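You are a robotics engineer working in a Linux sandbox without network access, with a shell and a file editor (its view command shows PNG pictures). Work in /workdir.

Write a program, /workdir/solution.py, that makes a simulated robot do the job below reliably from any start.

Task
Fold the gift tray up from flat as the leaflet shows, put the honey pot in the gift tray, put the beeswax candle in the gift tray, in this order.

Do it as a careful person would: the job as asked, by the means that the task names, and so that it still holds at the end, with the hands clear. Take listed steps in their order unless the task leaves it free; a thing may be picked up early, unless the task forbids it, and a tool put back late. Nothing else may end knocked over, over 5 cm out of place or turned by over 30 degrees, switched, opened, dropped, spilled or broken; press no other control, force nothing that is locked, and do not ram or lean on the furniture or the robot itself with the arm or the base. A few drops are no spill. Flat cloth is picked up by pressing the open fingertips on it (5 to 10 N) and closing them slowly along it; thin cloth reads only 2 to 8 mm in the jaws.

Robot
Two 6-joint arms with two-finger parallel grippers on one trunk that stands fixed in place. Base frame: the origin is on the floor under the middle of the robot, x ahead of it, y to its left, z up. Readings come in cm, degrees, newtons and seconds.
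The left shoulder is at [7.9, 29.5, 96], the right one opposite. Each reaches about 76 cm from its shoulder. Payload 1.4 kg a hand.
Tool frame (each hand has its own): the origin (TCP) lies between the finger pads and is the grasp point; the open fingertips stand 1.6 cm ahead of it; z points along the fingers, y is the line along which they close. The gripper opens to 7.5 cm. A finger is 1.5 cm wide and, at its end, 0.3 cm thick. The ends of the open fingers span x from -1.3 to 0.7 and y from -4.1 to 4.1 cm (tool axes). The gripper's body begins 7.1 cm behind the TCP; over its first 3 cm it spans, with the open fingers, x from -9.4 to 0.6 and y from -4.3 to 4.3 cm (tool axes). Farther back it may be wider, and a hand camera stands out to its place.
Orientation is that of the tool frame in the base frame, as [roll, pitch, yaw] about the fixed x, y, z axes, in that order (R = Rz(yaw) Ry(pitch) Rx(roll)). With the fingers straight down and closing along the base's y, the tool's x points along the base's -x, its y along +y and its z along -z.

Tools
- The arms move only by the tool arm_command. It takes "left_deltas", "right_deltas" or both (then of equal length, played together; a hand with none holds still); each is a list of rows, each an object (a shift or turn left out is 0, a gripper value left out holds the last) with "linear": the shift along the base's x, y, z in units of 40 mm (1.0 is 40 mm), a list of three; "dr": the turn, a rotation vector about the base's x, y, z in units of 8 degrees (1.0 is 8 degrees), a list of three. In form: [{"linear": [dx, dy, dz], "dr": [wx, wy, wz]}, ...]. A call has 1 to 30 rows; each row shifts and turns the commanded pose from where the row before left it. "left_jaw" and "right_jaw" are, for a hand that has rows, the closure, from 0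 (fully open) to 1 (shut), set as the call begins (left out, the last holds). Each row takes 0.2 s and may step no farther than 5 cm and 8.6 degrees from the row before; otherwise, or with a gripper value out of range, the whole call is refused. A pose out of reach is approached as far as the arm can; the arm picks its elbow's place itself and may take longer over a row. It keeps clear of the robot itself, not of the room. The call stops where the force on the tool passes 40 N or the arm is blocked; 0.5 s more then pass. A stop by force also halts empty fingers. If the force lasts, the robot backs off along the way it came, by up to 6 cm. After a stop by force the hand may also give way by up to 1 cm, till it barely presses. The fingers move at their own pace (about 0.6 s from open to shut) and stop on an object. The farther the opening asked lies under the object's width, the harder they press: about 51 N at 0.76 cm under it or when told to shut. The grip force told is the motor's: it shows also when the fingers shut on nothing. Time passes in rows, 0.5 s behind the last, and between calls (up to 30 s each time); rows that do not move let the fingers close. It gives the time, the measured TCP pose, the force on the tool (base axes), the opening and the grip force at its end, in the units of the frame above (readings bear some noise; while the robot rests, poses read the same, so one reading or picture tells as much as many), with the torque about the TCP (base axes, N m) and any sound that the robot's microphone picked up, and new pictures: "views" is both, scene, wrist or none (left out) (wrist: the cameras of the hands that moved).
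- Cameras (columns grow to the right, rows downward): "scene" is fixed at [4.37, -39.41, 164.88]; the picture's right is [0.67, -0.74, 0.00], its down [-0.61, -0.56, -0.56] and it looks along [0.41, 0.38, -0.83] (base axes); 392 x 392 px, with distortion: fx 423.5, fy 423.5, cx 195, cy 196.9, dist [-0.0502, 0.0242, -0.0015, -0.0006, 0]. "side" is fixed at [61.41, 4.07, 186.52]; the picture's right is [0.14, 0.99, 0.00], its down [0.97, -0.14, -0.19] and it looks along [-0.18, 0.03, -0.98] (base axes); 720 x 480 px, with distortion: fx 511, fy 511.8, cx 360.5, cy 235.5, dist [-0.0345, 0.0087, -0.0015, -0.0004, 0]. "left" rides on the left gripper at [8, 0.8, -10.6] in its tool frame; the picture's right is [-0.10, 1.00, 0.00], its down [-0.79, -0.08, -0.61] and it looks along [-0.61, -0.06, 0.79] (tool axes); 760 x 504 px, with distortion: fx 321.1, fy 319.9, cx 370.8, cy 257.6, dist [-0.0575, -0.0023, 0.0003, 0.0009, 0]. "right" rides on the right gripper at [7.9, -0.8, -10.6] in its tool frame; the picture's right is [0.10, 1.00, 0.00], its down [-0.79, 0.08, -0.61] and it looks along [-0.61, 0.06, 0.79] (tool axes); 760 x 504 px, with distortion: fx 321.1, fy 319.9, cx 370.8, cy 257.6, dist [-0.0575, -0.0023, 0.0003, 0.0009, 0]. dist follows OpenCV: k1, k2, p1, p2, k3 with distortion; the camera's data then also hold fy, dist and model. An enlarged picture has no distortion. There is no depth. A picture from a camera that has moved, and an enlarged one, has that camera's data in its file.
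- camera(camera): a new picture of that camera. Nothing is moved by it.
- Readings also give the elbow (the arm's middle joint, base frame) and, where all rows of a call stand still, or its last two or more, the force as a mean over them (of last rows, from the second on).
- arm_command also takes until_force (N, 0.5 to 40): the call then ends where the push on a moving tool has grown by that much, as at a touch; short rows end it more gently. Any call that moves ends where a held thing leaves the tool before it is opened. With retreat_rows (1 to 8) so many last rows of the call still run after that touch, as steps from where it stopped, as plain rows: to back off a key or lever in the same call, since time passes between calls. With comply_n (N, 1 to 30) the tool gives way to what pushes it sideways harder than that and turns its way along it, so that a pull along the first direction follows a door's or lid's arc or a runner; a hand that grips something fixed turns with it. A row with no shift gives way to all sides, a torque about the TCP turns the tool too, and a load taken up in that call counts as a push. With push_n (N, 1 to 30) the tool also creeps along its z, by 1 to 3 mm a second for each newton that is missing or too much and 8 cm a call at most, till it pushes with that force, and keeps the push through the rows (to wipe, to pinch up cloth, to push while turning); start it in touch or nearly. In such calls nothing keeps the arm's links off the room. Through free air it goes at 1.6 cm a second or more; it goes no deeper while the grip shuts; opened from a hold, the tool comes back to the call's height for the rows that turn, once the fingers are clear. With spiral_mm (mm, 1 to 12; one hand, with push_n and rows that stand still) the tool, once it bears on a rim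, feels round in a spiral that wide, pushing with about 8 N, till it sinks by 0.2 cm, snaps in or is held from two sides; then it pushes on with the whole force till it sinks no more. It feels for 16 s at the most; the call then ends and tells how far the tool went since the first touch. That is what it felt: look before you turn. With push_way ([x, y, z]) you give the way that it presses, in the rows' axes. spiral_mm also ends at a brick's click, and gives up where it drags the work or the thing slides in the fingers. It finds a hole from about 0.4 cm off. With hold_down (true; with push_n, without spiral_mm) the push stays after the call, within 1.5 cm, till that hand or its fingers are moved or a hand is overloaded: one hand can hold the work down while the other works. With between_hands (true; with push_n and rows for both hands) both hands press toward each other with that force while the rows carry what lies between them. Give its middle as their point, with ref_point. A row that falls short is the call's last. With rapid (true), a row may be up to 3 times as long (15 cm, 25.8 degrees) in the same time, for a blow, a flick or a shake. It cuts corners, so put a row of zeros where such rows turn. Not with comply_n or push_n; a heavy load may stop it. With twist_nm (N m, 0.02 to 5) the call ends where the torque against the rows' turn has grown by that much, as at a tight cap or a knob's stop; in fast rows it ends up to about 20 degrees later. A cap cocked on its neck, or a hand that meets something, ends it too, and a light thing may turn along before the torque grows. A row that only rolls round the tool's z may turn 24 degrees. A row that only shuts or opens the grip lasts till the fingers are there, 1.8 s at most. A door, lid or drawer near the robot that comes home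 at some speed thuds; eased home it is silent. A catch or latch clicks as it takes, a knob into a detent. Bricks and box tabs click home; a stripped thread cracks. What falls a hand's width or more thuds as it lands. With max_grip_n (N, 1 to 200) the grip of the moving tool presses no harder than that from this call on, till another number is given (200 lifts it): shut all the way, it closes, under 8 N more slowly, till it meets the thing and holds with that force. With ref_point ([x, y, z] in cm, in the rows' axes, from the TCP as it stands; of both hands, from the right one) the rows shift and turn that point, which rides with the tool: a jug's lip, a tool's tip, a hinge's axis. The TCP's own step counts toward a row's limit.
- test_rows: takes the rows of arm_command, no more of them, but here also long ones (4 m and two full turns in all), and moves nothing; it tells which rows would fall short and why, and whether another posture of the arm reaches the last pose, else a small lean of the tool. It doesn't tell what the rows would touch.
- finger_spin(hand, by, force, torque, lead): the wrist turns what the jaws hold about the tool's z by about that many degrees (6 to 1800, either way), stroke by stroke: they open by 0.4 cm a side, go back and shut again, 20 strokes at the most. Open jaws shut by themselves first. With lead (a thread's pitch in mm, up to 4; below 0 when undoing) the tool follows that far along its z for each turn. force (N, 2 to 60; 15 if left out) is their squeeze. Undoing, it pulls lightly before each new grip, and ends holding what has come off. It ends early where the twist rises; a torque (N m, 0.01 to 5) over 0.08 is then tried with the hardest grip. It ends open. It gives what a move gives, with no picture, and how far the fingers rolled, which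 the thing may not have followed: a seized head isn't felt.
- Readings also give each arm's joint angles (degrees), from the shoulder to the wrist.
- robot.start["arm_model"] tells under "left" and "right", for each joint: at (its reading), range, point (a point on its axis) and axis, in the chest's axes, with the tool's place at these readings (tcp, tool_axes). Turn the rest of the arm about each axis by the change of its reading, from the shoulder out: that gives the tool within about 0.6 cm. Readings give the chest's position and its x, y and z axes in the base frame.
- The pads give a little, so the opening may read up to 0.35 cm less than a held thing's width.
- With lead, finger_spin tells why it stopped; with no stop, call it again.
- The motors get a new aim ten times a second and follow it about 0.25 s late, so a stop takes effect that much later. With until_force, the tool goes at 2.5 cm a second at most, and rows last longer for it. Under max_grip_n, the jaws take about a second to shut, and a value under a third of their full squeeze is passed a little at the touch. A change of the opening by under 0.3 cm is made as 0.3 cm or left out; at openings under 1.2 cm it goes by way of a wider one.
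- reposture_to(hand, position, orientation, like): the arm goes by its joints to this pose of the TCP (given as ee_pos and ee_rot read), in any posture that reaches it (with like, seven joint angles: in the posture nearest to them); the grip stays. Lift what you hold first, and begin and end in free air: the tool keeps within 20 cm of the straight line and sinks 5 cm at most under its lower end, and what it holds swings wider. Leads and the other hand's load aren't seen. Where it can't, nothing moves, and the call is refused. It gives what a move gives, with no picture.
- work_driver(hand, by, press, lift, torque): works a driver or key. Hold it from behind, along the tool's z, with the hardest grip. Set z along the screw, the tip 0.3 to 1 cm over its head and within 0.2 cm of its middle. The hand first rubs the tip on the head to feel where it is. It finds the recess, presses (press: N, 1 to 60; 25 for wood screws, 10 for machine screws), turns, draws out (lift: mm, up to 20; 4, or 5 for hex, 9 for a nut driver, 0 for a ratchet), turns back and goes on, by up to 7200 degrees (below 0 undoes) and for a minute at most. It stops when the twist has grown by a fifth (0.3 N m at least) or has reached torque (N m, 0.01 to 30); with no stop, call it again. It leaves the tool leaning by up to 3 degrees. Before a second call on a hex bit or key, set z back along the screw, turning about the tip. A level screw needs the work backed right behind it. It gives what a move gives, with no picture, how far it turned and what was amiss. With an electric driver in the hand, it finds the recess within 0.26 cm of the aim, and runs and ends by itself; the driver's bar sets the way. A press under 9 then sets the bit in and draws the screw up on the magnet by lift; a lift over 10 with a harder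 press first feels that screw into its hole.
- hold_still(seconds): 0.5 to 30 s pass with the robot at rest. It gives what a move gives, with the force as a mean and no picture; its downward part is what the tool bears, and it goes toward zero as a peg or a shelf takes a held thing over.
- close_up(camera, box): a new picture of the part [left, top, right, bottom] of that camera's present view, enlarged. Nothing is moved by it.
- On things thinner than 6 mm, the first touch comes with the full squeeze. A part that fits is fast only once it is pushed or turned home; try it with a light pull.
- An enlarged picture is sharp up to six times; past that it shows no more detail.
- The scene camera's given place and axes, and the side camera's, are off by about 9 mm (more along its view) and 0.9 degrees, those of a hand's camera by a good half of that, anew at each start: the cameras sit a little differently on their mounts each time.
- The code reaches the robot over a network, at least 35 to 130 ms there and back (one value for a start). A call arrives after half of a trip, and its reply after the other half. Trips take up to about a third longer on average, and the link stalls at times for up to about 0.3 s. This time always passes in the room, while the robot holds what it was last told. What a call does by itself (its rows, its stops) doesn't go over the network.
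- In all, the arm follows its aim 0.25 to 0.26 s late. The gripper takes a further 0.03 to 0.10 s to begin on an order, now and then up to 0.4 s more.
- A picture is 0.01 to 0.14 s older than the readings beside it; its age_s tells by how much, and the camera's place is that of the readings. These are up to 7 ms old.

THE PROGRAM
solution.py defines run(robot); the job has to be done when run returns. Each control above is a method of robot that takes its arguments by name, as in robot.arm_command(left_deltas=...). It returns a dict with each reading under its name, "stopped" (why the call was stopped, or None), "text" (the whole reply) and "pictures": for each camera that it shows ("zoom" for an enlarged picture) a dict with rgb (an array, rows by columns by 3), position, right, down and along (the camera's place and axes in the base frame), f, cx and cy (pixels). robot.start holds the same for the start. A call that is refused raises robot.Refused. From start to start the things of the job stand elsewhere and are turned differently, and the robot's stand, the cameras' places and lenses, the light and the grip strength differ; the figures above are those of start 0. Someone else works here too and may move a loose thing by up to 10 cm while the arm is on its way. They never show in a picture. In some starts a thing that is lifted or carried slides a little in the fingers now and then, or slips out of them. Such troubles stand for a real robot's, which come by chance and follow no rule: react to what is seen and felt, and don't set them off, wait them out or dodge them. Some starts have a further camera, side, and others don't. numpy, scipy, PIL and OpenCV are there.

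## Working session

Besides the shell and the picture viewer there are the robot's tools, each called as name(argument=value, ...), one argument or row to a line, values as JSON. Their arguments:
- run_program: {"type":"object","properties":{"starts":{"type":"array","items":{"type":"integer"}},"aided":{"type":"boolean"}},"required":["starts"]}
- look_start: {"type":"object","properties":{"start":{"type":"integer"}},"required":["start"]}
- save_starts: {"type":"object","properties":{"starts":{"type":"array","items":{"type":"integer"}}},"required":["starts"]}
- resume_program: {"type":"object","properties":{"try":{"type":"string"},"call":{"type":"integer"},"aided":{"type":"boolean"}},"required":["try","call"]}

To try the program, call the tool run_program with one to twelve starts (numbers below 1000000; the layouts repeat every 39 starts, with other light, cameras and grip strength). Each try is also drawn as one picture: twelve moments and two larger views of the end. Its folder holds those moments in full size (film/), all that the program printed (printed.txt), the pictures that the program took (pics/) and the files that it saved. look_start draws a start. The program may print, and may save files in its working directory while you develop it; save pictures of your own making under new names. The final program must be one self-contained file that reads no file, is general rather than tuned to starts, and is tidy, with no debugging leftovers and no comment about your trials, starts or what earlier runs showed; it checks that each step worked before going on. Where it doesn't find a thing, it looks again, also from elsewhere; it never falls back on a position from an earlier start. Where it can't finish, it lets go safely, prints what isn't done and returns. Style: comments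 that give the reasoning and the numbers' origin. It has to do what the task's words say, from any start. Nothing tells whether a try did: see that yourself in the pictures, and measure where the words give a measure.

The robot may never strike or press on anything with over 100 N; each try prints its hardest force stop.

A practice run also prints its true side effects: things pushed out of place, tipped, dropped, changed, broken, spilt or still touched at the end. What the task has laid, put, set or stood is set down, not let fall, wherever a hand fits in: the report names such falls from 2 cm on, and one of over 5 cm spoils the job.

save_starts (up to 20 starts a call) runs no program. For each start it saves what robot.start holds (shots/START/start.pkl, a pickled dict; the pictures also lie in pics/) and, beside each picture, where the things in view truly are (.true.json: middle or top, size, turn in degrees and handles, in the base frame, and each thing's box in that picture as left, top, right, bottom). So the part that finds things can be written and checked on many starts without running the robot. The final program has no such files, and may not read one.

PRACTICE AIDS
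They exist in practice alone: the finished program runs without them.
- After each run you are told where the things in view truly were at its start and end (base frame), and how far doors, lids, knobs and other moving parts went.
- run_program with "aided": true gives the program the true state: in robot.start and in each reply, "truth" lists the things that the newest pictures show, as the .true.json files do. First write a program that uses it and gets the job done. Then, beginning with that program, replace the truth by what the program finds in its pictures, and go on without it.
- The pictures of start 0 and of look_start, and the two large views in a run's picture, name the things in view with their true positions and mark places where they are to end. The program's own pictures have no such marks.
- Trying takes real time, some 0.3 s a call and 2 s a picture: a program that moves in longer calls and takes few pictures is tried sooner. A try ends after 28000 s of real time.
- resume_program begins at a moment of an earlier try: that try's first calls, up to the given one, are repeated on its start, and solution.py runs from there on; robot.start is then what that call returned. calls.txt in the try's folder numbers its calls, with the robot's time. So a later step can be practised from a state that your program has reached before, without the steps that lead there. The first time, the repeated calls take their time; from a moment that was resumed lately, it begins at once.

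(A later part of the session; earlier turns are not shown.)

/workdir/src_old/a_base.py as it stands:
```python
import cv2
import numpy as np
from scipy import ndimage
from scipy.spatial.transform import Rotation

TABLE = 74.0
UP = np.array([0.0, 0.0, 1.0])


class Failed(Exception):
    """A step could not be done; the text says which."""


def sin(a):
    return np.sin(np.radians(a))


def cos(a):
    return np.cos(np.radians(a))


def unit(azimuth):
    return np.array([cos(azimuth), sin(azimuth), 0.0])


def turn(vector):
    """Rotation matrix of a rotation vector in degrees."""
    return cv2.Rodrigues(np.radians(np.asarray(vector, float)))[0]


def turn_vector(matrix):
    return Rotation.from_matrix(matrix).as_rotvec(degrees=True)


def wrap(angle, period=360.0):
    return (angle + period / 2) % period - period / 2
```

```bash
cd /workdir && ls && wc -l src/*.py && cat src/a_base.py src/b_model.py
```

```text
cal.pkl
dev
dry.sh
edges.py
geo.py
lagfit.py
last.sh
layouts.npy
lg.py
m_scene.png
m_side.png
mk.py
mont.py
out.txt
pics
rect.png
rect.py
runs
shots
show.sh
solution.py
src
src_old
src_v2
start0
summ.py
t.py
t10.py
t11.py
t12.py
t2.py
t3.py
t4.py
t5.py
t6.py
t7.py
t8.py
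t9.py
txt.py
v.png
   55 src/a_base.py
  175 src/b_model.py
  154 src/c_arm.py
  339 src/d_see.py
  272 src/e_move.py
  538 src/f_job.py
  119 src/g_fill.py
 1652 total
import collections
import copy
import itertools

import cv2
import numpy as np
from scipy import ndimage
from scipy.spatial.transform import Rotation

# Lengths are in cm, angles in degrees, forces in N. TABLE is the top's nominal height: the
# calibration shifts each arm's frame until the flat blank lies at it.
TABLE = 74.0
FORWARD, LEFT, UP = np.eye(3)
SIGNS = (1, -1)


class Failed(Exception):
    """A step could not be done; the text says why."""


class Slipped(Failed):
    """The robot ended a move because what it held has left the fingers."""


def sin(a):
    return np.sin(np.radians(a))


def cos(a):
    return np.cos(np.radians(a))


def angle_of(x, y):
    return np.degrees(np.arctan2(y, x))


def unit(azimuth):
    return np.array([cos(azimuth), sin(azimuth), 0.0])


def turn(vector):
    """Rotation matrix of a rotation vector in degrees."""
    return cv2.Rodrigues(np.radians(np.asarray(vector, float)))[0]


def turn_vector(matrix):
    return Rotation.from_matrix(matrix).as_rotvec(degrees=True)


def wrap(angle, period=360.0):
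    return (angle + period / 2) % period - period / 2


def length(vector):
    return np.linalg.norm(vector, axis=-1)


# ---------------------------------------------------------------- the tray's shape

# The blank as measured flat, in cm from the floor's middle: u runs along it, v across it.
CARD = 0.3
WALL_HINGE, WALL_EDGE = 5.65, 11.0
EAR_HINGE = 8.49
OUTER_HINGE, TOP_HINGE, INNER_HINGE, INNER_EDGE = 8.83, 14.14, 14.81, 20.0
END_HEIGHT = TOP_HINGE - OUTER_HINGE + CARD


def make_panels():
    """name -> (parent, hinge point, hinge axis, outline, cut edges as runs of corners)."""
    floor = [(8.8, 5.65), (-8.8, 5.65), (-8.8, -5.65), (8.8, -5.65)]
    panels = {"floor": (None, None, None, floor, [])}
    for s in SIGNS:
        wall = [(8.58, s * WALL_HINGE), (8.58, s * WALL_EDGE), (-8.58, s * WALL_EDGE), (-8.58, s * WALL_HINGE)]
        panels["wall", s] = ("floor", (0, s * WALL_HINGE), (s, 0), wall, [wall[1:3]])
        for e in SIGNS:
            ear = [(e * u, s * v) for u, v in ((8.58, 10.78), (11.3, 10.6), (13.8, 9.25), (13.8, 6.35),
                                               (13.45, 6.0), (8.58, 6.0))]
            panels["ear", e, s] = (("wall", s), (e * EAR_HINGE, 0), (0, -e), ear, [ear])
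    for e in SIGNS:
        parent = "floor"
        for name, u0, u1, v0, v1 in (("outer", OUTER_HINGE, TOP_HINGE, 5.8, 5.8),
                                     ("top", TOP_HINGE, INNER_HINGE, 5.4, 5.4),
                                     ("inner", INNER_HINGE, INNER_EDGE, 5.35, 5.13)):
            box = [(e * u0, v0), (e * u1, v1), (e * u1, -v1), (e * u0, -v0)]
            cuts = [] if name == "top" else [box[:2], box[2:]]
            if name == "inner":
                cuts += [[(e * u, v0), (e * u, v1)] for u, v0, v1 in (
                    (u1, -1.8, 1.8), (u1, 4.2, 5.1), (u1, -4.2, -5.1), (20.33, 2.2, 3.8), (20.33, -2.2, -3.8))]
            panels[name, e] = (parent, (e * u0, 0), (0, -e), box, cuts)
            parent = (name, e)
    return panels


PANELS = make_panels()
HINGES = [name for name in PANELS if name != "floor"]
RIMS = {name: np.concatenate([np.linspace([*a, 0], [*b, 0], int(length(np.subtract(a, b))) + 1, endpoint=False)
                              for a, b in zip(outline, outline[1:] + outline[:1])])
        for name, (_, _, _, outline, _) in PANELS.items()}


def make_edge_points(spacing=0.45):
    """Points along every cut edge and floor slot: panel number, place, direction out of the card."""
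    number, place, outward = [], [], []

    def add(k, a, b, inside):
        a, b = np.array(a), np.array(b)
        length = np.linalg.norm(b - a)
        normal = np.array([b[1] - a[1], a[0] - b[0]]) / length
        normal *= np.sign(normal @ (a - inside))
        count = int(length / spacing)
        for t in (np.arange(count) + 0.5) / max(count, 1):
            number.append(k)
            place.append([*(a + t * (b - a)), 0.0])
            outward.append([*normal, 0.0])

    for k, (_, _, _, outline, cuts) in enumerate(PANELS.values()):
        for run in cuts:
            for a, b in zip(run, run[1:]):
                add(k, a, b, np.mean(outline, 0))
    for e in SIGNS:
        for s in SIGNS:
            add(0, (e * 8.0, s * 1.9), (e * 8.0, s * 4.1), np.zeros(2))
            add(0, (e * 8.0, s * 1.8), (e * 8.46, s * 1.8), np.zeros(2))
            add(0, (e * 8.0, s * 4.17), (e * 8.46, s * 4.17), np.array([0, s * 9.0]))
    return np.array(number), np.array(place), np.array(outward)


EDGE_PANEL, EDGE_PLACE, EDGE_OUT = make_edge_points()


class Tray:
    """The tray's state as one vector: middle (3), lean (2), direction of u (1), then each crease's angle."""

    def __init__(self, state):
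        self.state = state

    @property
    def middle(self):
        return self.state[:3].copy()

    @property
    def yaw(self):
        return self.state[5]

    @property
    def axes(self):
        return turn([*self.state[3:5], 0]) @ turn(self.yaw * UP)

    def __getitem__(self, hinge):
        return self.state[6 + HINGES.index(hinge)]

    def __setitem__(self, hinge, angle):
        self.state[6 + HINGES.index(hinge)] = angle

    def copy(self):
        return Tray(self.state.copy())

    def at(self, u, v, z=0.0):
        """A point of the base frame; z counts from the floor's underside."""
        return self.state[:3] + self.axes @ [u, v, z]

    def local(self, point):
        return (point - self.state[:3]) @ self.axes

    def move(self, vector=np.zeros(3), about=np.zeros(3), shift=np.zeros(3)):
        """Turns the whole tray about a point, then shifts it."""
        axes = turn(vector) @ self.axes
        self.state[:3] = about + turn(vector) @ (self.state[:3] - about) + shift
        lean = np.cross(UP, axes[:, 2]) / np.sinc(np.arccos(min(axes[2, 2], 1.0)) / np.pi)
        self.state[3:5] = np.degrees(lean[:2])
        self.state[5] = angle_of(*(turn(-np.degrees(lean)) @ axes)[:2, 0])
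        return self

    def lay(self):
        self.state[2:5] = TABLE, 0.0, 0.0
        return self

    def folded(self, hinge, angle):
        tray = self.copy()
        tray[hinge] = angle
        return tray

    def frame(self, panel):
        return [part[1 + HINGES.index(panel)] for part in self.frames()]

    def place(self, panel, hold):
        """The hand's pose for a grip on a panel."""
        rotation, shift = self.frame(panel)
        return Pose(rotation @ hold.point + shift, rotation @ hold.axes)

    def face(self, panel, u, v):
        """A point of a panel's outer face (the blank's underside), and the direction out of that face."""
        rotation, shift = self.frame(panel)
        return rotation @ [u, v, -CARD / 2] + shift, -rotation[:, 2]

    def follow(self, before, poses):
        """Poses that were planned for the tray in an earlier place, carried along to this one."""
        spin = wrap(self.yaw - before.yaw) * UP
        return [pose.turned(spin, before.middle).moved(self.middle - before.middle) for pose in poses]

    def hold_of(self, panel, pose):
        """The grip that a hand in this pose has on a panel."""
        rotation, shift = self.frame(panel)
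        axes = rotation.T @ pose.axes
        return on_panel(*((pose.point - shift) @ rotation)[:2], angle_of(*axes[:2, 2]), np.sign(axes[2, 1]))

    def frames(self):
        """Each panel's rotation and shift, from the flat blank's middle plane into the base frame."""
        frames = {"floor": (self.axes, self.at(0, 0, CARD / 2))}
        for name, angle in zip(HINGES, self.state[6:]):
            parent, point, axis = PANELS[name][:3]
            point, fold = np.array([*point, 0.0]), turn(np.array([*axis, 0.0]) * angle)
            rotation, shift = frames[parent]
            frames[name] = (rotation @ fold, shift + rotation @ (point - fold @ point))
        return np.array([r for r, _ in frames.values()]), np.array([t for _, t in frames.values()])

    def outlines(self):
        """The corners of every panel in the base frame."""
        return [np.c_[panel[3], np.zeros(len(panel[3]))] @ rotation.T + shift
                for rotation, shift, panel in zip(*self.frames(), PANELS.values())]

    def rim(self, without=None):
        """Points along the panels' outlines."""
        return np.concatenate([RIMS[name] @ rotation.T + shift
                               for name, rotation, shift in zip(PANELS, *self.frames()) if name != without])

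    def stages(self, middle, spin):
        """Five states on the way to a place and through a turn about the vertical."""
        shift = np.array([*middle[:2], TABLE]) - self.middle
        return [self.copy().move(part * spin * UP, self.middle, part * shift) for part in np.linspace(0, 1, 5)]
```

```bash
cd /workdir && cat src/c_arm.py src/d_see.py
```

```text
# ---------------------------------------------------------------- the arms

DOWN = np.diag([-1.0, 1.0, -1.0])
TIP = np.array([0.0, 0.0, 1.7])
# Link lengths and ranges are those of the robot's arm_model, whose third joint never moves.
SHOULDER, WRIST = np.array([6.0, 30.0, 96.0]), np.array([4.4, 0.0, 16.63])
UPPER_ARM, FOREARM, FOREARM_BEND, HAND_LINK = 26.4, 25.224, 13.76, 7.4
RANGES = np.array([[-148, 173], [-88, 118], [FOREARM_BEND, 175], [-88, 88], [2, 178], [-118, 118]])
# Each joint is a spring (N m per degree) behind dry friction, which leaves it this many degrees short.
STIFFNESS = np.radians([80, 80, 80, 10, 10, 10])
LAG = np.array([0.3, 1.1, 0.85, 0.8, 0.75, 0.65])


class Pose:
    """The point between the fingertips, the tool's axes, and the force to press with there."""

    def __init__(self, point, axes, force=np.zeros(3)):
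        self.point, self.axes, self.force = np.array(point, float), axes, np.array(force, float)

    def moved(self, shift):
        return Pose(self.point + shift, self.axes)

    def turned(self, vector, about):
        rotation = turn(vector)
        return Pose(about + rotation @ (self.point - about), rotation @ self.axes)

    def back(self, distance):
        return self.moved(-distance * self.axes[:, 2])

    def pressing(self, force):
        return Pose(self.point, self.axes, force)

    def towards(self, other, part):
        return Pose(self.point + part * (other.point - self.point),
                    turn(part * turn_vector(other.axes @ self.axes.T)) @ self.axes,
                    self.force + part * (other.force - self.force))


def pointing(camera, tilt=0.0, way=0.0):
    """Tool axes with the camera at one azimuth and the fingers tilted from straight down toward another."""
    return turn(tilt * unit(way - 90)) @ turn((camera - 180) * UP) @ DOWN


def touching(point, axes, gap=0.0, normal=UP):
    """The pose in which the fingertips (1.5 by 0.3 cm each) touch a face at a point with their nearest corner."""
    return Pose(point + axes[:, :2] @ (np.clip(normal @ axes[:, :2] / 0.1, -1, 1) * [0.75, gap / 2 + 0.3]), axes)


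def on_panel(u, v, heading, flip):
    """A grip on a panel, in the flat blank's axes: where the fingertips are and which way they point."""
    return Pose([u, v, 0], np.c_[flip * unit(heading + 90), flip * UP, unit(heading)])


def forward(side, joints):
    """TCP and tool axes for six joint angles."""
    swing, pitch = turn(-side * joints[0] * UP), sum(joints[1:4]) - 180
    links = np.array([joints[1], joints[1] + joints[2] - FOREARM_BEND, pitch + 180])
    reach = np.array([UPPER_ARM, FOREARM, HAND_LINK])
    axes = swing @ turn(pitch * LEFT) @ turn(side * (joints[4] - 90) * FORWARD) @ turn(side * joints[5] * UP) @ DOWN
    wrist = SHOULDER * [1, side, 1] + swing @ [2 + reach @ sin(links), 0, reach @ cos(links)]
    return wrist + axes @ WRIST, axes


def inverse(side, tcp, axes):
    """Joint angles for tool poses (any number at once), and how many degrees they keep from their limits."""
    wrist = tcp - axes @ WRIST - SHOULDER * [1, side, 1]
    swing = angle_of(wrist[..., 0], wrist[..., 1])
    rows = np.moveaxis(axes @ DOWN, (-2, -1), (0, 1))
    outward, across = cos(swing) * rows[0] + sin(swing) * rows[1], cos(swing) * rows[1] - sin(swing) * rows[0]
    pitch = angle_of(rows[2, 2], outward[2])
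    r = length(wrist[..., :2]) - 2 + HAND_LINK * sin(pitch)
    z = wrist[..., 2] + HAND_LINK * cos(pitch)
    span = np.hypot(r, z)
    elbow = np.degrees(np.arccos(np.clip((span ** 2 - UPPER_ARM ** 2 - FOREARM ** 2) / (2 * UPPER_ARM * FOREARM), -1, 1)))
    lift = angle_of(z, r) - angle_of(UPPER_ARM + FOREARM * cos(elbow), FOREARM * sin(elbow))
    elbow = elbow + FOREARM_BEND
    joints = np.stack([-side * swing, lift, elbow, pitch + 180 - lift - elbow,
                       90 - side * np.degrees(np.arcsin(np.clip(across[2], -1, 1))),
                       side * angle_of(across[1], across[0])], -1)
    # Near full stretch the elbow's angle says little, so each cm of reach left counts as 5 degrees.
    spare = np.minimum(joints - RANGES[:, 0], RANGES[:, 1] - joints).min(-1)
    return joints, np.minimum(spare, 5 * (UPPER_ARM + FOREARM - span))


class Arm:
    """One arm: its calibration, what it was last told, and the commands that bring it to a pose."""

    def __init__(self, name, side, reply):
        self.name, self.side = name, side
        # Camera shift (3) and turn (3) on the hand, joint offsets (6), shift of the whole arm (3).
        self.error = np.zeros(15)
        self.read(reply)
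        self.adopt(self.measured)
        picture = reply["pictures"][name]
        tcp, axes = forward(side, self.measured)
        self.mount = (picture["position"] - tcp) @ axes, np.array([picture[k] for k in ("right", "down", "along")]) @ axes

    def read(self, reply):
        axes = Rotation.from_euler("xyz", reply[self.name + "_ee_rot"], degrees=True).as_matrix()
        self.measured = inverse(self.side, np.array(reply[self.name + "_ee_pos"], float), axes)[0]
        self.gap = reply[self.name + "_finger_gap"]

    def adopt(self, joints):
        """Takes these joint angles as what the robot now holds as its command."""
        self.planned, self.sent = joints.copy(), forward(self.side, joints)
        self.way, self.force = np.zeros(6), np.zeros(3)

    def true_pose(self, joints, error=None):
        error = self.error if error is None else error
        tcp, axes = forward(self.side, joints + error[6:12])
        return Pose(tcp + error[12:] + axes @ TIP, axes)

    @property
    def pose(self):
        return self.true_pose(self.measured)

    @property
    def aim(self):
        return self.true_pose(self.planned).pressing(self.force)

    def solve(self, points, axes):
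        joints, spare = inverse(self.side, points - axes @ TIP - self.error[12:], axes)
        return joints - self.error[6:12], spare

    def joints_in(self, view):
        """The joint readings at which a picture of this hand's camera was taken."""
        axes = view.axes.T @ self.mount[1]
        return inverse(self.side, view.position - axes @ self.mount[0], axes)[0]

    def place_camera(self, view, hand, error):
        view.position = hand.point + hand.axes @ (self.mount[0] + error[:3] - TIP)
        view.axes = self.mount[1] @ (hand.axes @ turn(error[3:6])).T

    def command(self, pose):
        """The TCP pose to ask for: ahead by each joint's lag, and by the spring travel that gives the force."""
        joints, spare = self.solve(pose.point, pose.axes)
        if spare < 0:
            raise Failed(f"the {self.name} hand cannot reach")
        self.way = np.clip(self.way + (joints - self.planned) / 0.1, -1, 1)
        self.planned, self.force = joints, pose.force
        ahead = joints + LAG * self.way
        if pose.force.any():
            here = self.true_pose(joints).point
            levers = np.array([self.true_pose(joints + step).point - here for step in 0.01 * np.eye(6)])
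            ahead += levers / np.radians(0.01) / 100 @ pose.force / STIFFNESS
        return forward(self.side, ahead)


def row(start, end, part=1.0):
    """One row of arm_command: that part of the way between two TCP poses, in its units of 4 cm and 8 degrees."""
    return {"linear": (part * (end[0] - start[0]) / 4).tolist(),
            "dr": (part * turn_vector(end[1] @ start[1].T) / 8).tolist()}


# ---------------------------------------------------------------- seeing

class View:
    """One picture with its camera; the camera's pose may be corrected by a fit."""

    def __init__(self, picture):
        self.rgb = np.asarray(picture["rgb"])
        self.position = np.array(picture["position"], float)
        self.axes = np.array([picture["right"], picture["down"], picture["along"]], float)
        self.focal = np.array([picture["f"], picture.get("fy", picture["f"])], float)
        self.centre = np.array([picture["cx"], picture["cy"]], float)
        self.dist = picture.get("dist", [0.0] * 5)
        red, green, blue = cv2.split(cv2.GaussianBlur(self.rgb.astype(np.float32), (0, 0), 0.7))
        # Green against blue is 0.6 to 0.9 on the yellow card, lit or shaded, and under 0.35 on wood.
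        self.yellow = (green - blue) / (green + blue + 16)
        dark = (np.maximum(red, green) < 62) & (self.yellow < 0.42)
        # Broad dark areas are the robot's hands; the card's dark cut edges are too thin to count.
        self.hidden = cv2.dilate(cv2.morphologyEx(dark.astype(np.uint8), cv2.MORPH_OPEN, np.ones((9, 9))),
                                 np.ones((7, 7))).astype(np.float32)
        # +1 where the picture is yellow, -1 where it is not, 0 where a hand is in the way.
        self.vote = np.clip((self.yellow - 0.4) / 0.1, -1, 1) * (1 - self.hidden)

    def project(self, points):
        local = (np.asarray(points, float) - self.position) @ self.axes.T
        depth = np.maximum(local[..., 2], 1e-3)
        x, y = local[..., 0] / depth, local[..., 1] / depth
        k1, k2, p1, p2, k3 = self.dist
        r = np.minimum(x * x + y * y, 3.0)
        gain = 1 + k1 * r + k2 * r * r + k3 * r ** 3
        bent = np.stack([x * gain + 2 * p1 * x * y + p2 * (r + 2 * x * x),
                         y * gain + p1 * (r + 2 * y * y) + 2 * p2 * x * y], -1)
        return np.clip(bent * self.focal + self.centre, -1e4, 1e4)

    def ground(self, pixel, height):
        """Where the ray through a pixel meets a level plane."""
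        lens = np.array([[self.focal[0], 0, self.centre[0]], [0, self.focal[1], self.centre[1]], [0, 0, 1]])
        ray = np.r_[cv2.undistortPoints(np.array([[pixel]], float), lens, np.array(self.dist))[0, 0], 1] @ self.axes
        return self.position + ray * (height - self.position[2]) / min(ray[2], -1e-3)

    def sample(self, image, pixels, outside=0.0):
        pixels = pixels.astype(np.float32)
        return cv2.remap(image, pixels[..., 0], pixels[..., 1], cv2.INTER_LINEAR,
                         borderMode=cv2.BORDER_CONSTANT, borderValue=outside)


def edge_points(tray, sides=0):
    """Points along the cut edges (sides of 1 or -1 put them on a face), their way out of the card, its normal."""
    rotations, shifts = (part[EDGE_PANEL] for part in tray.frames())
    points = np.einsum("nij,nj->ni", rotations, EDGE_PLACE + np.multiply.outer(sides, UP) * CARD / 2) + shifts
    return points, np.einsum("nij,nj->ni", rotations, EDGE_OUT), rotations[:, :, 2]


def covered(tray, eye, points, own=None):
    """Whether a panel (other than each point's own) lies between the eye and the points."""
    hit = np.zeros(len(points), bool)
    for k, (rotation, shift, panel) in enumerate(zip(*tray.frames(), PANELS.values())):
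        a, b = (eye - shift) @ rotation, (points - shift) @ rotation
        t = a[2] / np.where(abs(a[2] - b[:, 2]) < 1e-9, 1e-9, a[2] - b[:, 2])
        cross = a[:2] + t[:, None] * (b[:, :2] - a[:2])
        outline = np.array(panel[3])
        edge = np.roll(outline, -1, 0) - outline
        offset = cross[:, None] - outline
        area = edge[:, 0] * offset[..., 1] - edge[:, 1] * offset[..., 0]
        inside = (area >= 0).all(1) | (area <= 0).all(1)
        hit |= inside & (t > 0) & (t < 1) & (True if own is None else own != k)
    return hit


def backed(tray, eye, points, own=None):
    """Whether the eye sees card in the direction of the points, however far behind them."""
    return covered(tray, eye, eye + 3 * (points - eye), own)


def match_edges(view, tray, reach):
    """Looks across each visible model edge, up to reach pixels, for where the yellow ends.

    Returns which points were looked at, which were found, where, the direction looked along, and on which face.
    """
    eye = view.position
    middles, outward, facing = edge_points(tray)
    to_eye = (eye - middles) / length(eye - middles)[:, None]
    cut_shows = (outward * to_eye).sum(1) > 0.3
    sides = np.sign((facing * to_eye).sum(1))
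    pixels = view.project(middles)
    along = view.project(middles + 0.05 * np.cross(facing, outward)) - pixels
    normal = along[:, ::-1] * [1, -1] / (length(along)[:, None] + 1e-9)
    wide, thick = ((normal * (view.project(middles + 0.05 * way) - pixels)).sum(1) / 0.05 for way in (outward, facing))
    # A face seen nearly edge-on (under 2.5 px per cm) shows too little yellow, but its brown cut
    # face ends the yellow of the card behind it. So does that of any edge with card behind.
    thin = abs(wide) < 2.5
    near, far = (backed(tray, eye, middles + 0.6 * way * sides[:, None] * facing, EDGE_PANEL) for way in SIGNS)
    sides = np.where(thin & ~near, -sides, sides)
    normal *= np.where(thin, -sides * np.sign(thick), np.sign(wide))[:, None]
    points = edge_points(tray, sides)[0]
    pixels = view.project(points)
    usable = np.where(thin, cut_shows & (near | far) & (abs(thick) > 5),
                      cut_shows | (EDGE_PANEL == 0) | ~backed(tray, eye, points + 0.3 * outward, EDGE_PANEL))
    usable &= ~covered(tray, eye, points - 0.15 * outward, EDGE_PANEL)
    usable &= view.sample(view.hidden, pixels[None], 1.0)[0] < 0.5
    steps = np.arange(-reach - 3, reach + 4)
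    line = pixels[:, None] + steps[None, :, None] * normal[:, None]
    profile = view.sample(view.yellow, line)
    inner = (profile[:, :-6] + profile[:, 1:-5] + profile[:, 2:-4]) / 3
    drop = inner - (profile[:, 4:-2] + profile[:, 5:-1]) / 2
    drop[(inner < 0.45) | (view.sample(view.hidden, line, 1.0)[:, 3:-3] > 0.5)] = 0
    weight = np.minimum(drop, 0.35) * np.exp(-0.5 * (steps[3:-3] / reach) ** 2) + 0.1 * drop
    peak = (drop >= np.roll(drop, 1, 1)) & (drop >= np.roll(drop, -1, 1))
    peak[:, [0, -1]] = False
    best = np.argmax(weight * peak, 1)
    rows = np.arange(len(best))
    found = usable & peak[rows, best] & (drop[rows, best] > 0.17)
    before, here, after = (drop[rows, np.clip(best + k, 0, 2 * reach)] for k in (-1, 0, 1))
    fine = np.clip(0.5 * (before - after) / np.minimum(before - 2 * here + after, -1e-6), -0.5, 0.5)
    return usable, found, pixels + (best - reach + fine)[:, None] * normal, normal, sides


def search(views, tray, span, step, yaw_span, yaw_step):
    """The tray shifted and turned on a grid to where its outline best parts yellow from the rest."""
    probes = []
    for view in views:
        points, outward, _ = (part[EDGE_PANEL > 0][::3] for part in edge_points(tray))
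        outside = points + max(0.6, step / 2) * outward
        outside = outside[~backed(tray, view.position, outside)]
        inside = points - max(0.6, step / 2) * outward
        probes.append((np.r_[inside, outside] - tray.middle, np.r_[np.ones(len(inside)), -np.ones(len(outside))]))
    steps = step * np.arange(-round(span / step), round(span / step) + 1)
    shifts = np.array([[x, y, 0] for x in steps for y in steps])
    yaws = yaw_step * np.arange(-round(yaw_span / yaw_step), round(yaw_span / yaw_step) + 1)
    score = np.array([sum(view.sample(view.vote, view.project((tray.middle + shifts)[:, None]
                                                               + points @ turn(yaw * UP).T)) @ signs
                          for view, (points, signs) in zip(views, probes)) for yaw in yaws])
    # Among equal scores the nearest place wins.
    score = score - 0.3 * length(shifts) / step - 0.3 * abs(yaws)[:, None] / yaw_step
    yaw, shift = np.unravel_index(score.argmax(), score.shape)
    return tray.copy().move(yaws[yaw] * UP, tray.middle, shifts[shift])


def find_fingertips(views, guesses):
    """The two open fingertips: the top of what stays dark in all of one hand's pictures, near each guess."""
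    bright = cv2.GaussianBlur(np.max([view.rgb.max(2) for view in views], 0).astype(np.float32), (0, 0), 0.6)
    tips = []
    for left, top in guesses.astype(int) - 45:
        patch = cv2.resize(bright[top:top + 130, left:left + 90], None, fx=3, fy=3)
        dark = cv2.morphologyEx((patch < np.percentile(patch, [8, 70]).mean()).astype(np.uint8),
                                cv2.MORPH_OPEN, np.ones((7, 7)))
        labels = ndimage.label(dark)[0]
        rows, columns = np.nonzero(labels == np.bincount(labels[-1], minlength=2)[1:].argmax() + 1)
        if len(rows) == 0 or rows.min() == 0:
            return None
        tips.append([left + (columns[rows < rows.min() + 6].mean() - 1) / 3, top + (rows.min() - 1) / 3])
    return np.array(tips)


def find_table_edge(views, y):
    """x of the table's front edge at y: the longest straight step from dark to the table's pale wood."""
    xs, ys = np.arange(5, 50, 0.1), np.arange(-30, 30, 0.5)
    best = (0.0, None)
    for slope in np.arange(-0.06, 0.061, 0.01):
        grid = np.stack(np.broadcast_arrays(xs[:, None] + slope * ys, y + ys, TABLE), -1)
        support = np.zeros(len(xs) - 6)
        for view in views:
            pixels = view.project(grid)
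            blue = view.sample(view.rgb[..., 2].astype(np.float32), pixels, np.nan)
            yellow = view.sample(view.yellow, pixels) > 0.55
            wood = np.percentile(view.rgb[..., 2], 80)
            step = np.clip((blue[6:] - blue[:-6]) / wood, 0, 0.6) * (blue[6:] > 0.5 * wood)
            support += np.nansum(step * ~yellow[:-6], 1)
        support = ndimage.gaussian_filter1d(support, 2.0)
        best = max(best, (support.max(), xs[3 + support.argmax()]), key=lambda pair: pair[0])
    # A full step of 0.6 along 12 cm is the least that counts.
    return best[1] if best[0] > 0.6 * 24 else None


# Radius against height of the two things, as measured in pictures. Where the pot turns its pale
# label to the camera, only the part above the label is coloured, so that is a second outline.
SHAPES = {"honey pot": np.array([[[2.55, 0.1], [2.6, 4.9], [2.55, 6.5]], [[2.6, 4.0], [2.6, 4.9], [2.55, 6.5]]]),
          "beeswax candle": np.array([[[2.2, 0.1], [2.3, 1.0], [2.15, 2.0], [1.8, 3.0], [1.25, 4.0], [0.5, 4.7]]])}


def outline_score(view, shapes, feet, offset, tray=None):
    """For each foot point, how much more deeply coloured it is just inside the thing's outline than outside."""
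    red, green, blue = cv2.split(view.rgb.astype(np.float32))
    colour = np.clip(((red - blue) / (red + blue + 16) - 0.3) / 0.3, 0, 1)
    usable = 1 - view.hidden
    for corners in tray.outlines() if tray else []:
        if ((corners - view.position) @ view.axes[2]).min() > 1:
            hull = cv2.convexHull(view.project(corners).astype(np.int32))
            cv2.polylines(cv2.fillConvexPoly(usable, hull, 0), [hull], True, 0, 9)
    ray = feet + 3 * UP - view.position
    level = np.cross(ray, UP)
    rising = np.cross(level, ray)
    around = np.arange(0, 360, 12)[:, None, None]
    normal = cos(around) * level / length(level)[:, None] + sin(around) * rising / length(rising)[:, None]
    flat = length(normal[..., :2])[..., None] + 1e-6
    scores = []
    for shape in shapes:
        radius, height = shape[(flat * shape[:, 0] + normal[..., 2:] * shape[:, 1]).argmax(-1)].transpose(2, 0, 1)
        rim = feet + radius[..., None] * normal * [1, 1, 0] / flat + height[..., None] * UP
        inside, outside = view.project(rim - offset * normal), view.project(rim + offset * normal)
        seen = view.sample(usable, inside) * view.sample(usable, outside)
        scores.append((seen * (view.sample(colour, inside) - view.sample(colour, outside))).mean(0))
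    return np.mean(scores, 0)


def orangeness(view, foot):
    """How far the reddest part of what stands there leans to red: honey is above 0.2, wax and card below."""
    points = foot + np.mgrid[-1.5:1.6:0.5, -1.5:1.6:0.5, 0.5:4.6:0.5].reshape(3, -1).T
    red, green, blue = view.sample(view.rgb.astype(np.float32), view.project(points)[None])[0].T
    deep = (red - blue) / (red + blue + 16) > 0.5
    return np.percentile(((red - green) / (red + green + 1))[deep], 85) if deep.sum() > 60 else np.nan


def find_thing(name, views, tray, low, high):
    """The foot of a thing that stands between two corners on the table, or None."""
    shape = SHAPES[name]
    feet = np.mgrid[low[0]:high[0], low[1]:high[1], TABLE:TABLE + 1].reshape(3, -1).T
    scores = np.array([outline_score(view, shape, feet, 0.8, tray) for view in views])
    # The leaflet's yellow drawings stand off the table, so no two views agree on a place for them.
    total = scores.sum(0)
    for _ in range(6):
        best = total.argmax()
        if scores[:, best].max() > 0.35:
            clear = [view for view, score in zip(views, scores[:, best]) if score > 0.7 * scores[:, best].max()]
            hues = [hue for hue in (orangeness(view, feet[best]) for view in clear) if not np.isnan(hue)]
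            if hues and (np.median(hues) > 0.2) == (name == "honey pot"):
                near = feet[best] + np.mgrid[-1.5:1.55:0.1, -1.5:1.55:0.1, 0:1].reshape(3, -1).T
                return near[sum(outline_score(view, shape, near, 0.25, tray) for view in clear).argmax()]
        total[length(feet - feet[best]) < 6] = -1
    return None


class Tracker:
    """A Kalman filter over both arms' calibration and the tray, fed with the card's edges in hand pictures.

    The hands truly lie some degrees and millimetres from their readings. Constant joint offsets,
    a shift of the arm and the camera's seat explain that to about 1 mm and 0.4 degrees.
    """

    ARM_SPREAD = np.r_[[0.5] * 3, [0.4] * 3, [1.0, 1.0, 1.0, 1.5, 1.5, 2.0], [0.7] * 3]
    # The corner of each open finger that its camera sees as the tip, in tool axes from the TCP.
    FINGERTIPS = np.array([[0.72, -3.92, 1.55], [0.72, 3.92, 1.55]])

    def __init__(self, arms):
        self.arms = arms
        self.tray = Tray(np.r_[42.0, 0.0, TABLE, np.zeros(3 + len(HINGES))])
        self.spread = np.diag(np.r_[self.ARM_SPREAD, self.ARM_SPREAD, np.full(len(self.tray.state), 0.2)] ** 2)
        self.doubt(10, 30)

    def reset(self, index, spread):
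        self.spread[index, :] = self.spread[:, index] = 0
        self.spread[index, index] = spread ** 2

    def doubt(self, shift, yaw, lean=0.0, folds=None):
        """Says how far off the tray's state may be now that it was handled; without lean it lies on the table."""
        for k, spread in enumerate([shift, shift, shift if lean else 0.03, lean + 0.15, lean + 0.15, yaw]):
            self.reset(30 + k, spread)
        for hinge, spread in (folds or {}).items():
            self.reset(36 + HINGES.index(hinge), spread)

    def part(self, arm):
        return slice(0, 15) if arm is self.arms[0] else slice(15, 30)

    @property
    def state(self):
        return np.r_[self.arms[0].error, self.arms[1].error, self.tray.state]

    def store(self, state, spread):
        for arm in self.arms:
            arm.error = state[self.part(arm)].copy()
        self.tray.state[:] = state[30:48]
        self.spread = spread[:48, :48].copy()

    def seat_camera(self, arm, views):
        """Finds how the camera sits on its hand from where it sees the open fingertips."""
        view, state = views[0], self.state

        def tips(x):
            arm.place_camera(view, Pose(TIP, np.eye(3)), x[self.part(arm)])
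            return view.project(self.FINGERTIPS).ravel()

        joints, guess = arm.joints_in(view), tips(state)
        slope = np.array([tips(state + step) - guess for step in 0.01 * np.eye(48)]).T / 0.01
        arm.place_camera(view, arm.true_pose(joints, np.zeros(15)), np.zeros(15))
        seen = find_fingertips(views, guess.reshape(2, 2))
        if seen is None:
            return False
        miss = seen.ravel() - guess
        weight = np.linalg.inv(slope @ self.spread @ slope.T + 1.5 ** 2 * np.eye(4))
        if miss @ weight @ miss > 25:
            return False
        gain = self.spread @ slope.T @ weight
        self.store(state + gain @ miss, self.spread - gain @ slope @ self.spread)
        return True

    def fit(self, arm, view, joints, span=1.5, yaw_span=6.0, loaded=False):
        """Corrects the state from one picture and the camera's pose in it. Returns how well it fits; 0 if not."""
        # The last six numbers are this one picture's unexplained hand pose, which grows under load.
        wobble = np.repeat([0.4, 1.2] if loaded else [0.12, 0.4], 3)
        prior = np.r_[self.state, np.zeros(6)]
        spread = np.diag(np.r_[np.zeros(48), wobble ** 2])
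        spread[:48, :48] = self.spread
        precision = np.linalg.inv(spread)

        def model(x):
            hand = arm.true_pose(joints, x[self.part(arm)])
            arm.place_camera(view, hand.turned(x[51:], hand.point).moved(x[48:51]), x[self.part(arm)])
            return Tray(x[30:48])

        def misses(x):
            points = edge_points(model(x), sides)[0][found]
            return np.einsum("ni,ni->n", view.project(points) - pixels[found], normals[found])

        state = prior.copy()
        tray = model(state)
        if span > 3:
            tray = search([view], tray, span, 1.5, yaw_span, 5.0)
        state[30:48] = search([view], tray, min(span, 2.0), 0.5, min(yaw_span, 6.0), 2.0).state
        free = np.r_[np.arange(48)[self.part(arm)], 30:54]
        for reach in (16, 16, 10, 6, 4):
            usable, found, pixels, normals, sides = match_edges(view, model(state), reach)
            if found.sum() < 25:
                break
            miss, slope = misses(state), np.zeros((found.sum(), len(state)))
            slope[:, free] = np.array([misses(state + step) - miss for step in 0.01 * np.eye(54)[free]]).T / 0.01
            start, left = state, miss
            for _ in range(4):
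                weighted = slope.T / (reach / 3) ** 2 / (1 + (4 * left / reach) ** 2)
                spread = np.linalg.inv(precision + weighted @ slope)
                state = prior + spread @ weighted @ (slope @ (start - prior) - miss)
                left = miss + slope @ (state - start)
        usable, found, *_ = match_edges(view, model(state), 3)
        self.quality = usable.sum(), found.sum(), (state - prior) @ precision @ (state - prior)
        if found.sum() < max(25, 0.55 * usable.sum()) or self.quality[2] > 70:
            model(prior)
            return 0
        self.store(state, spread)
        return found.sum() - usable.sum() / 2
```

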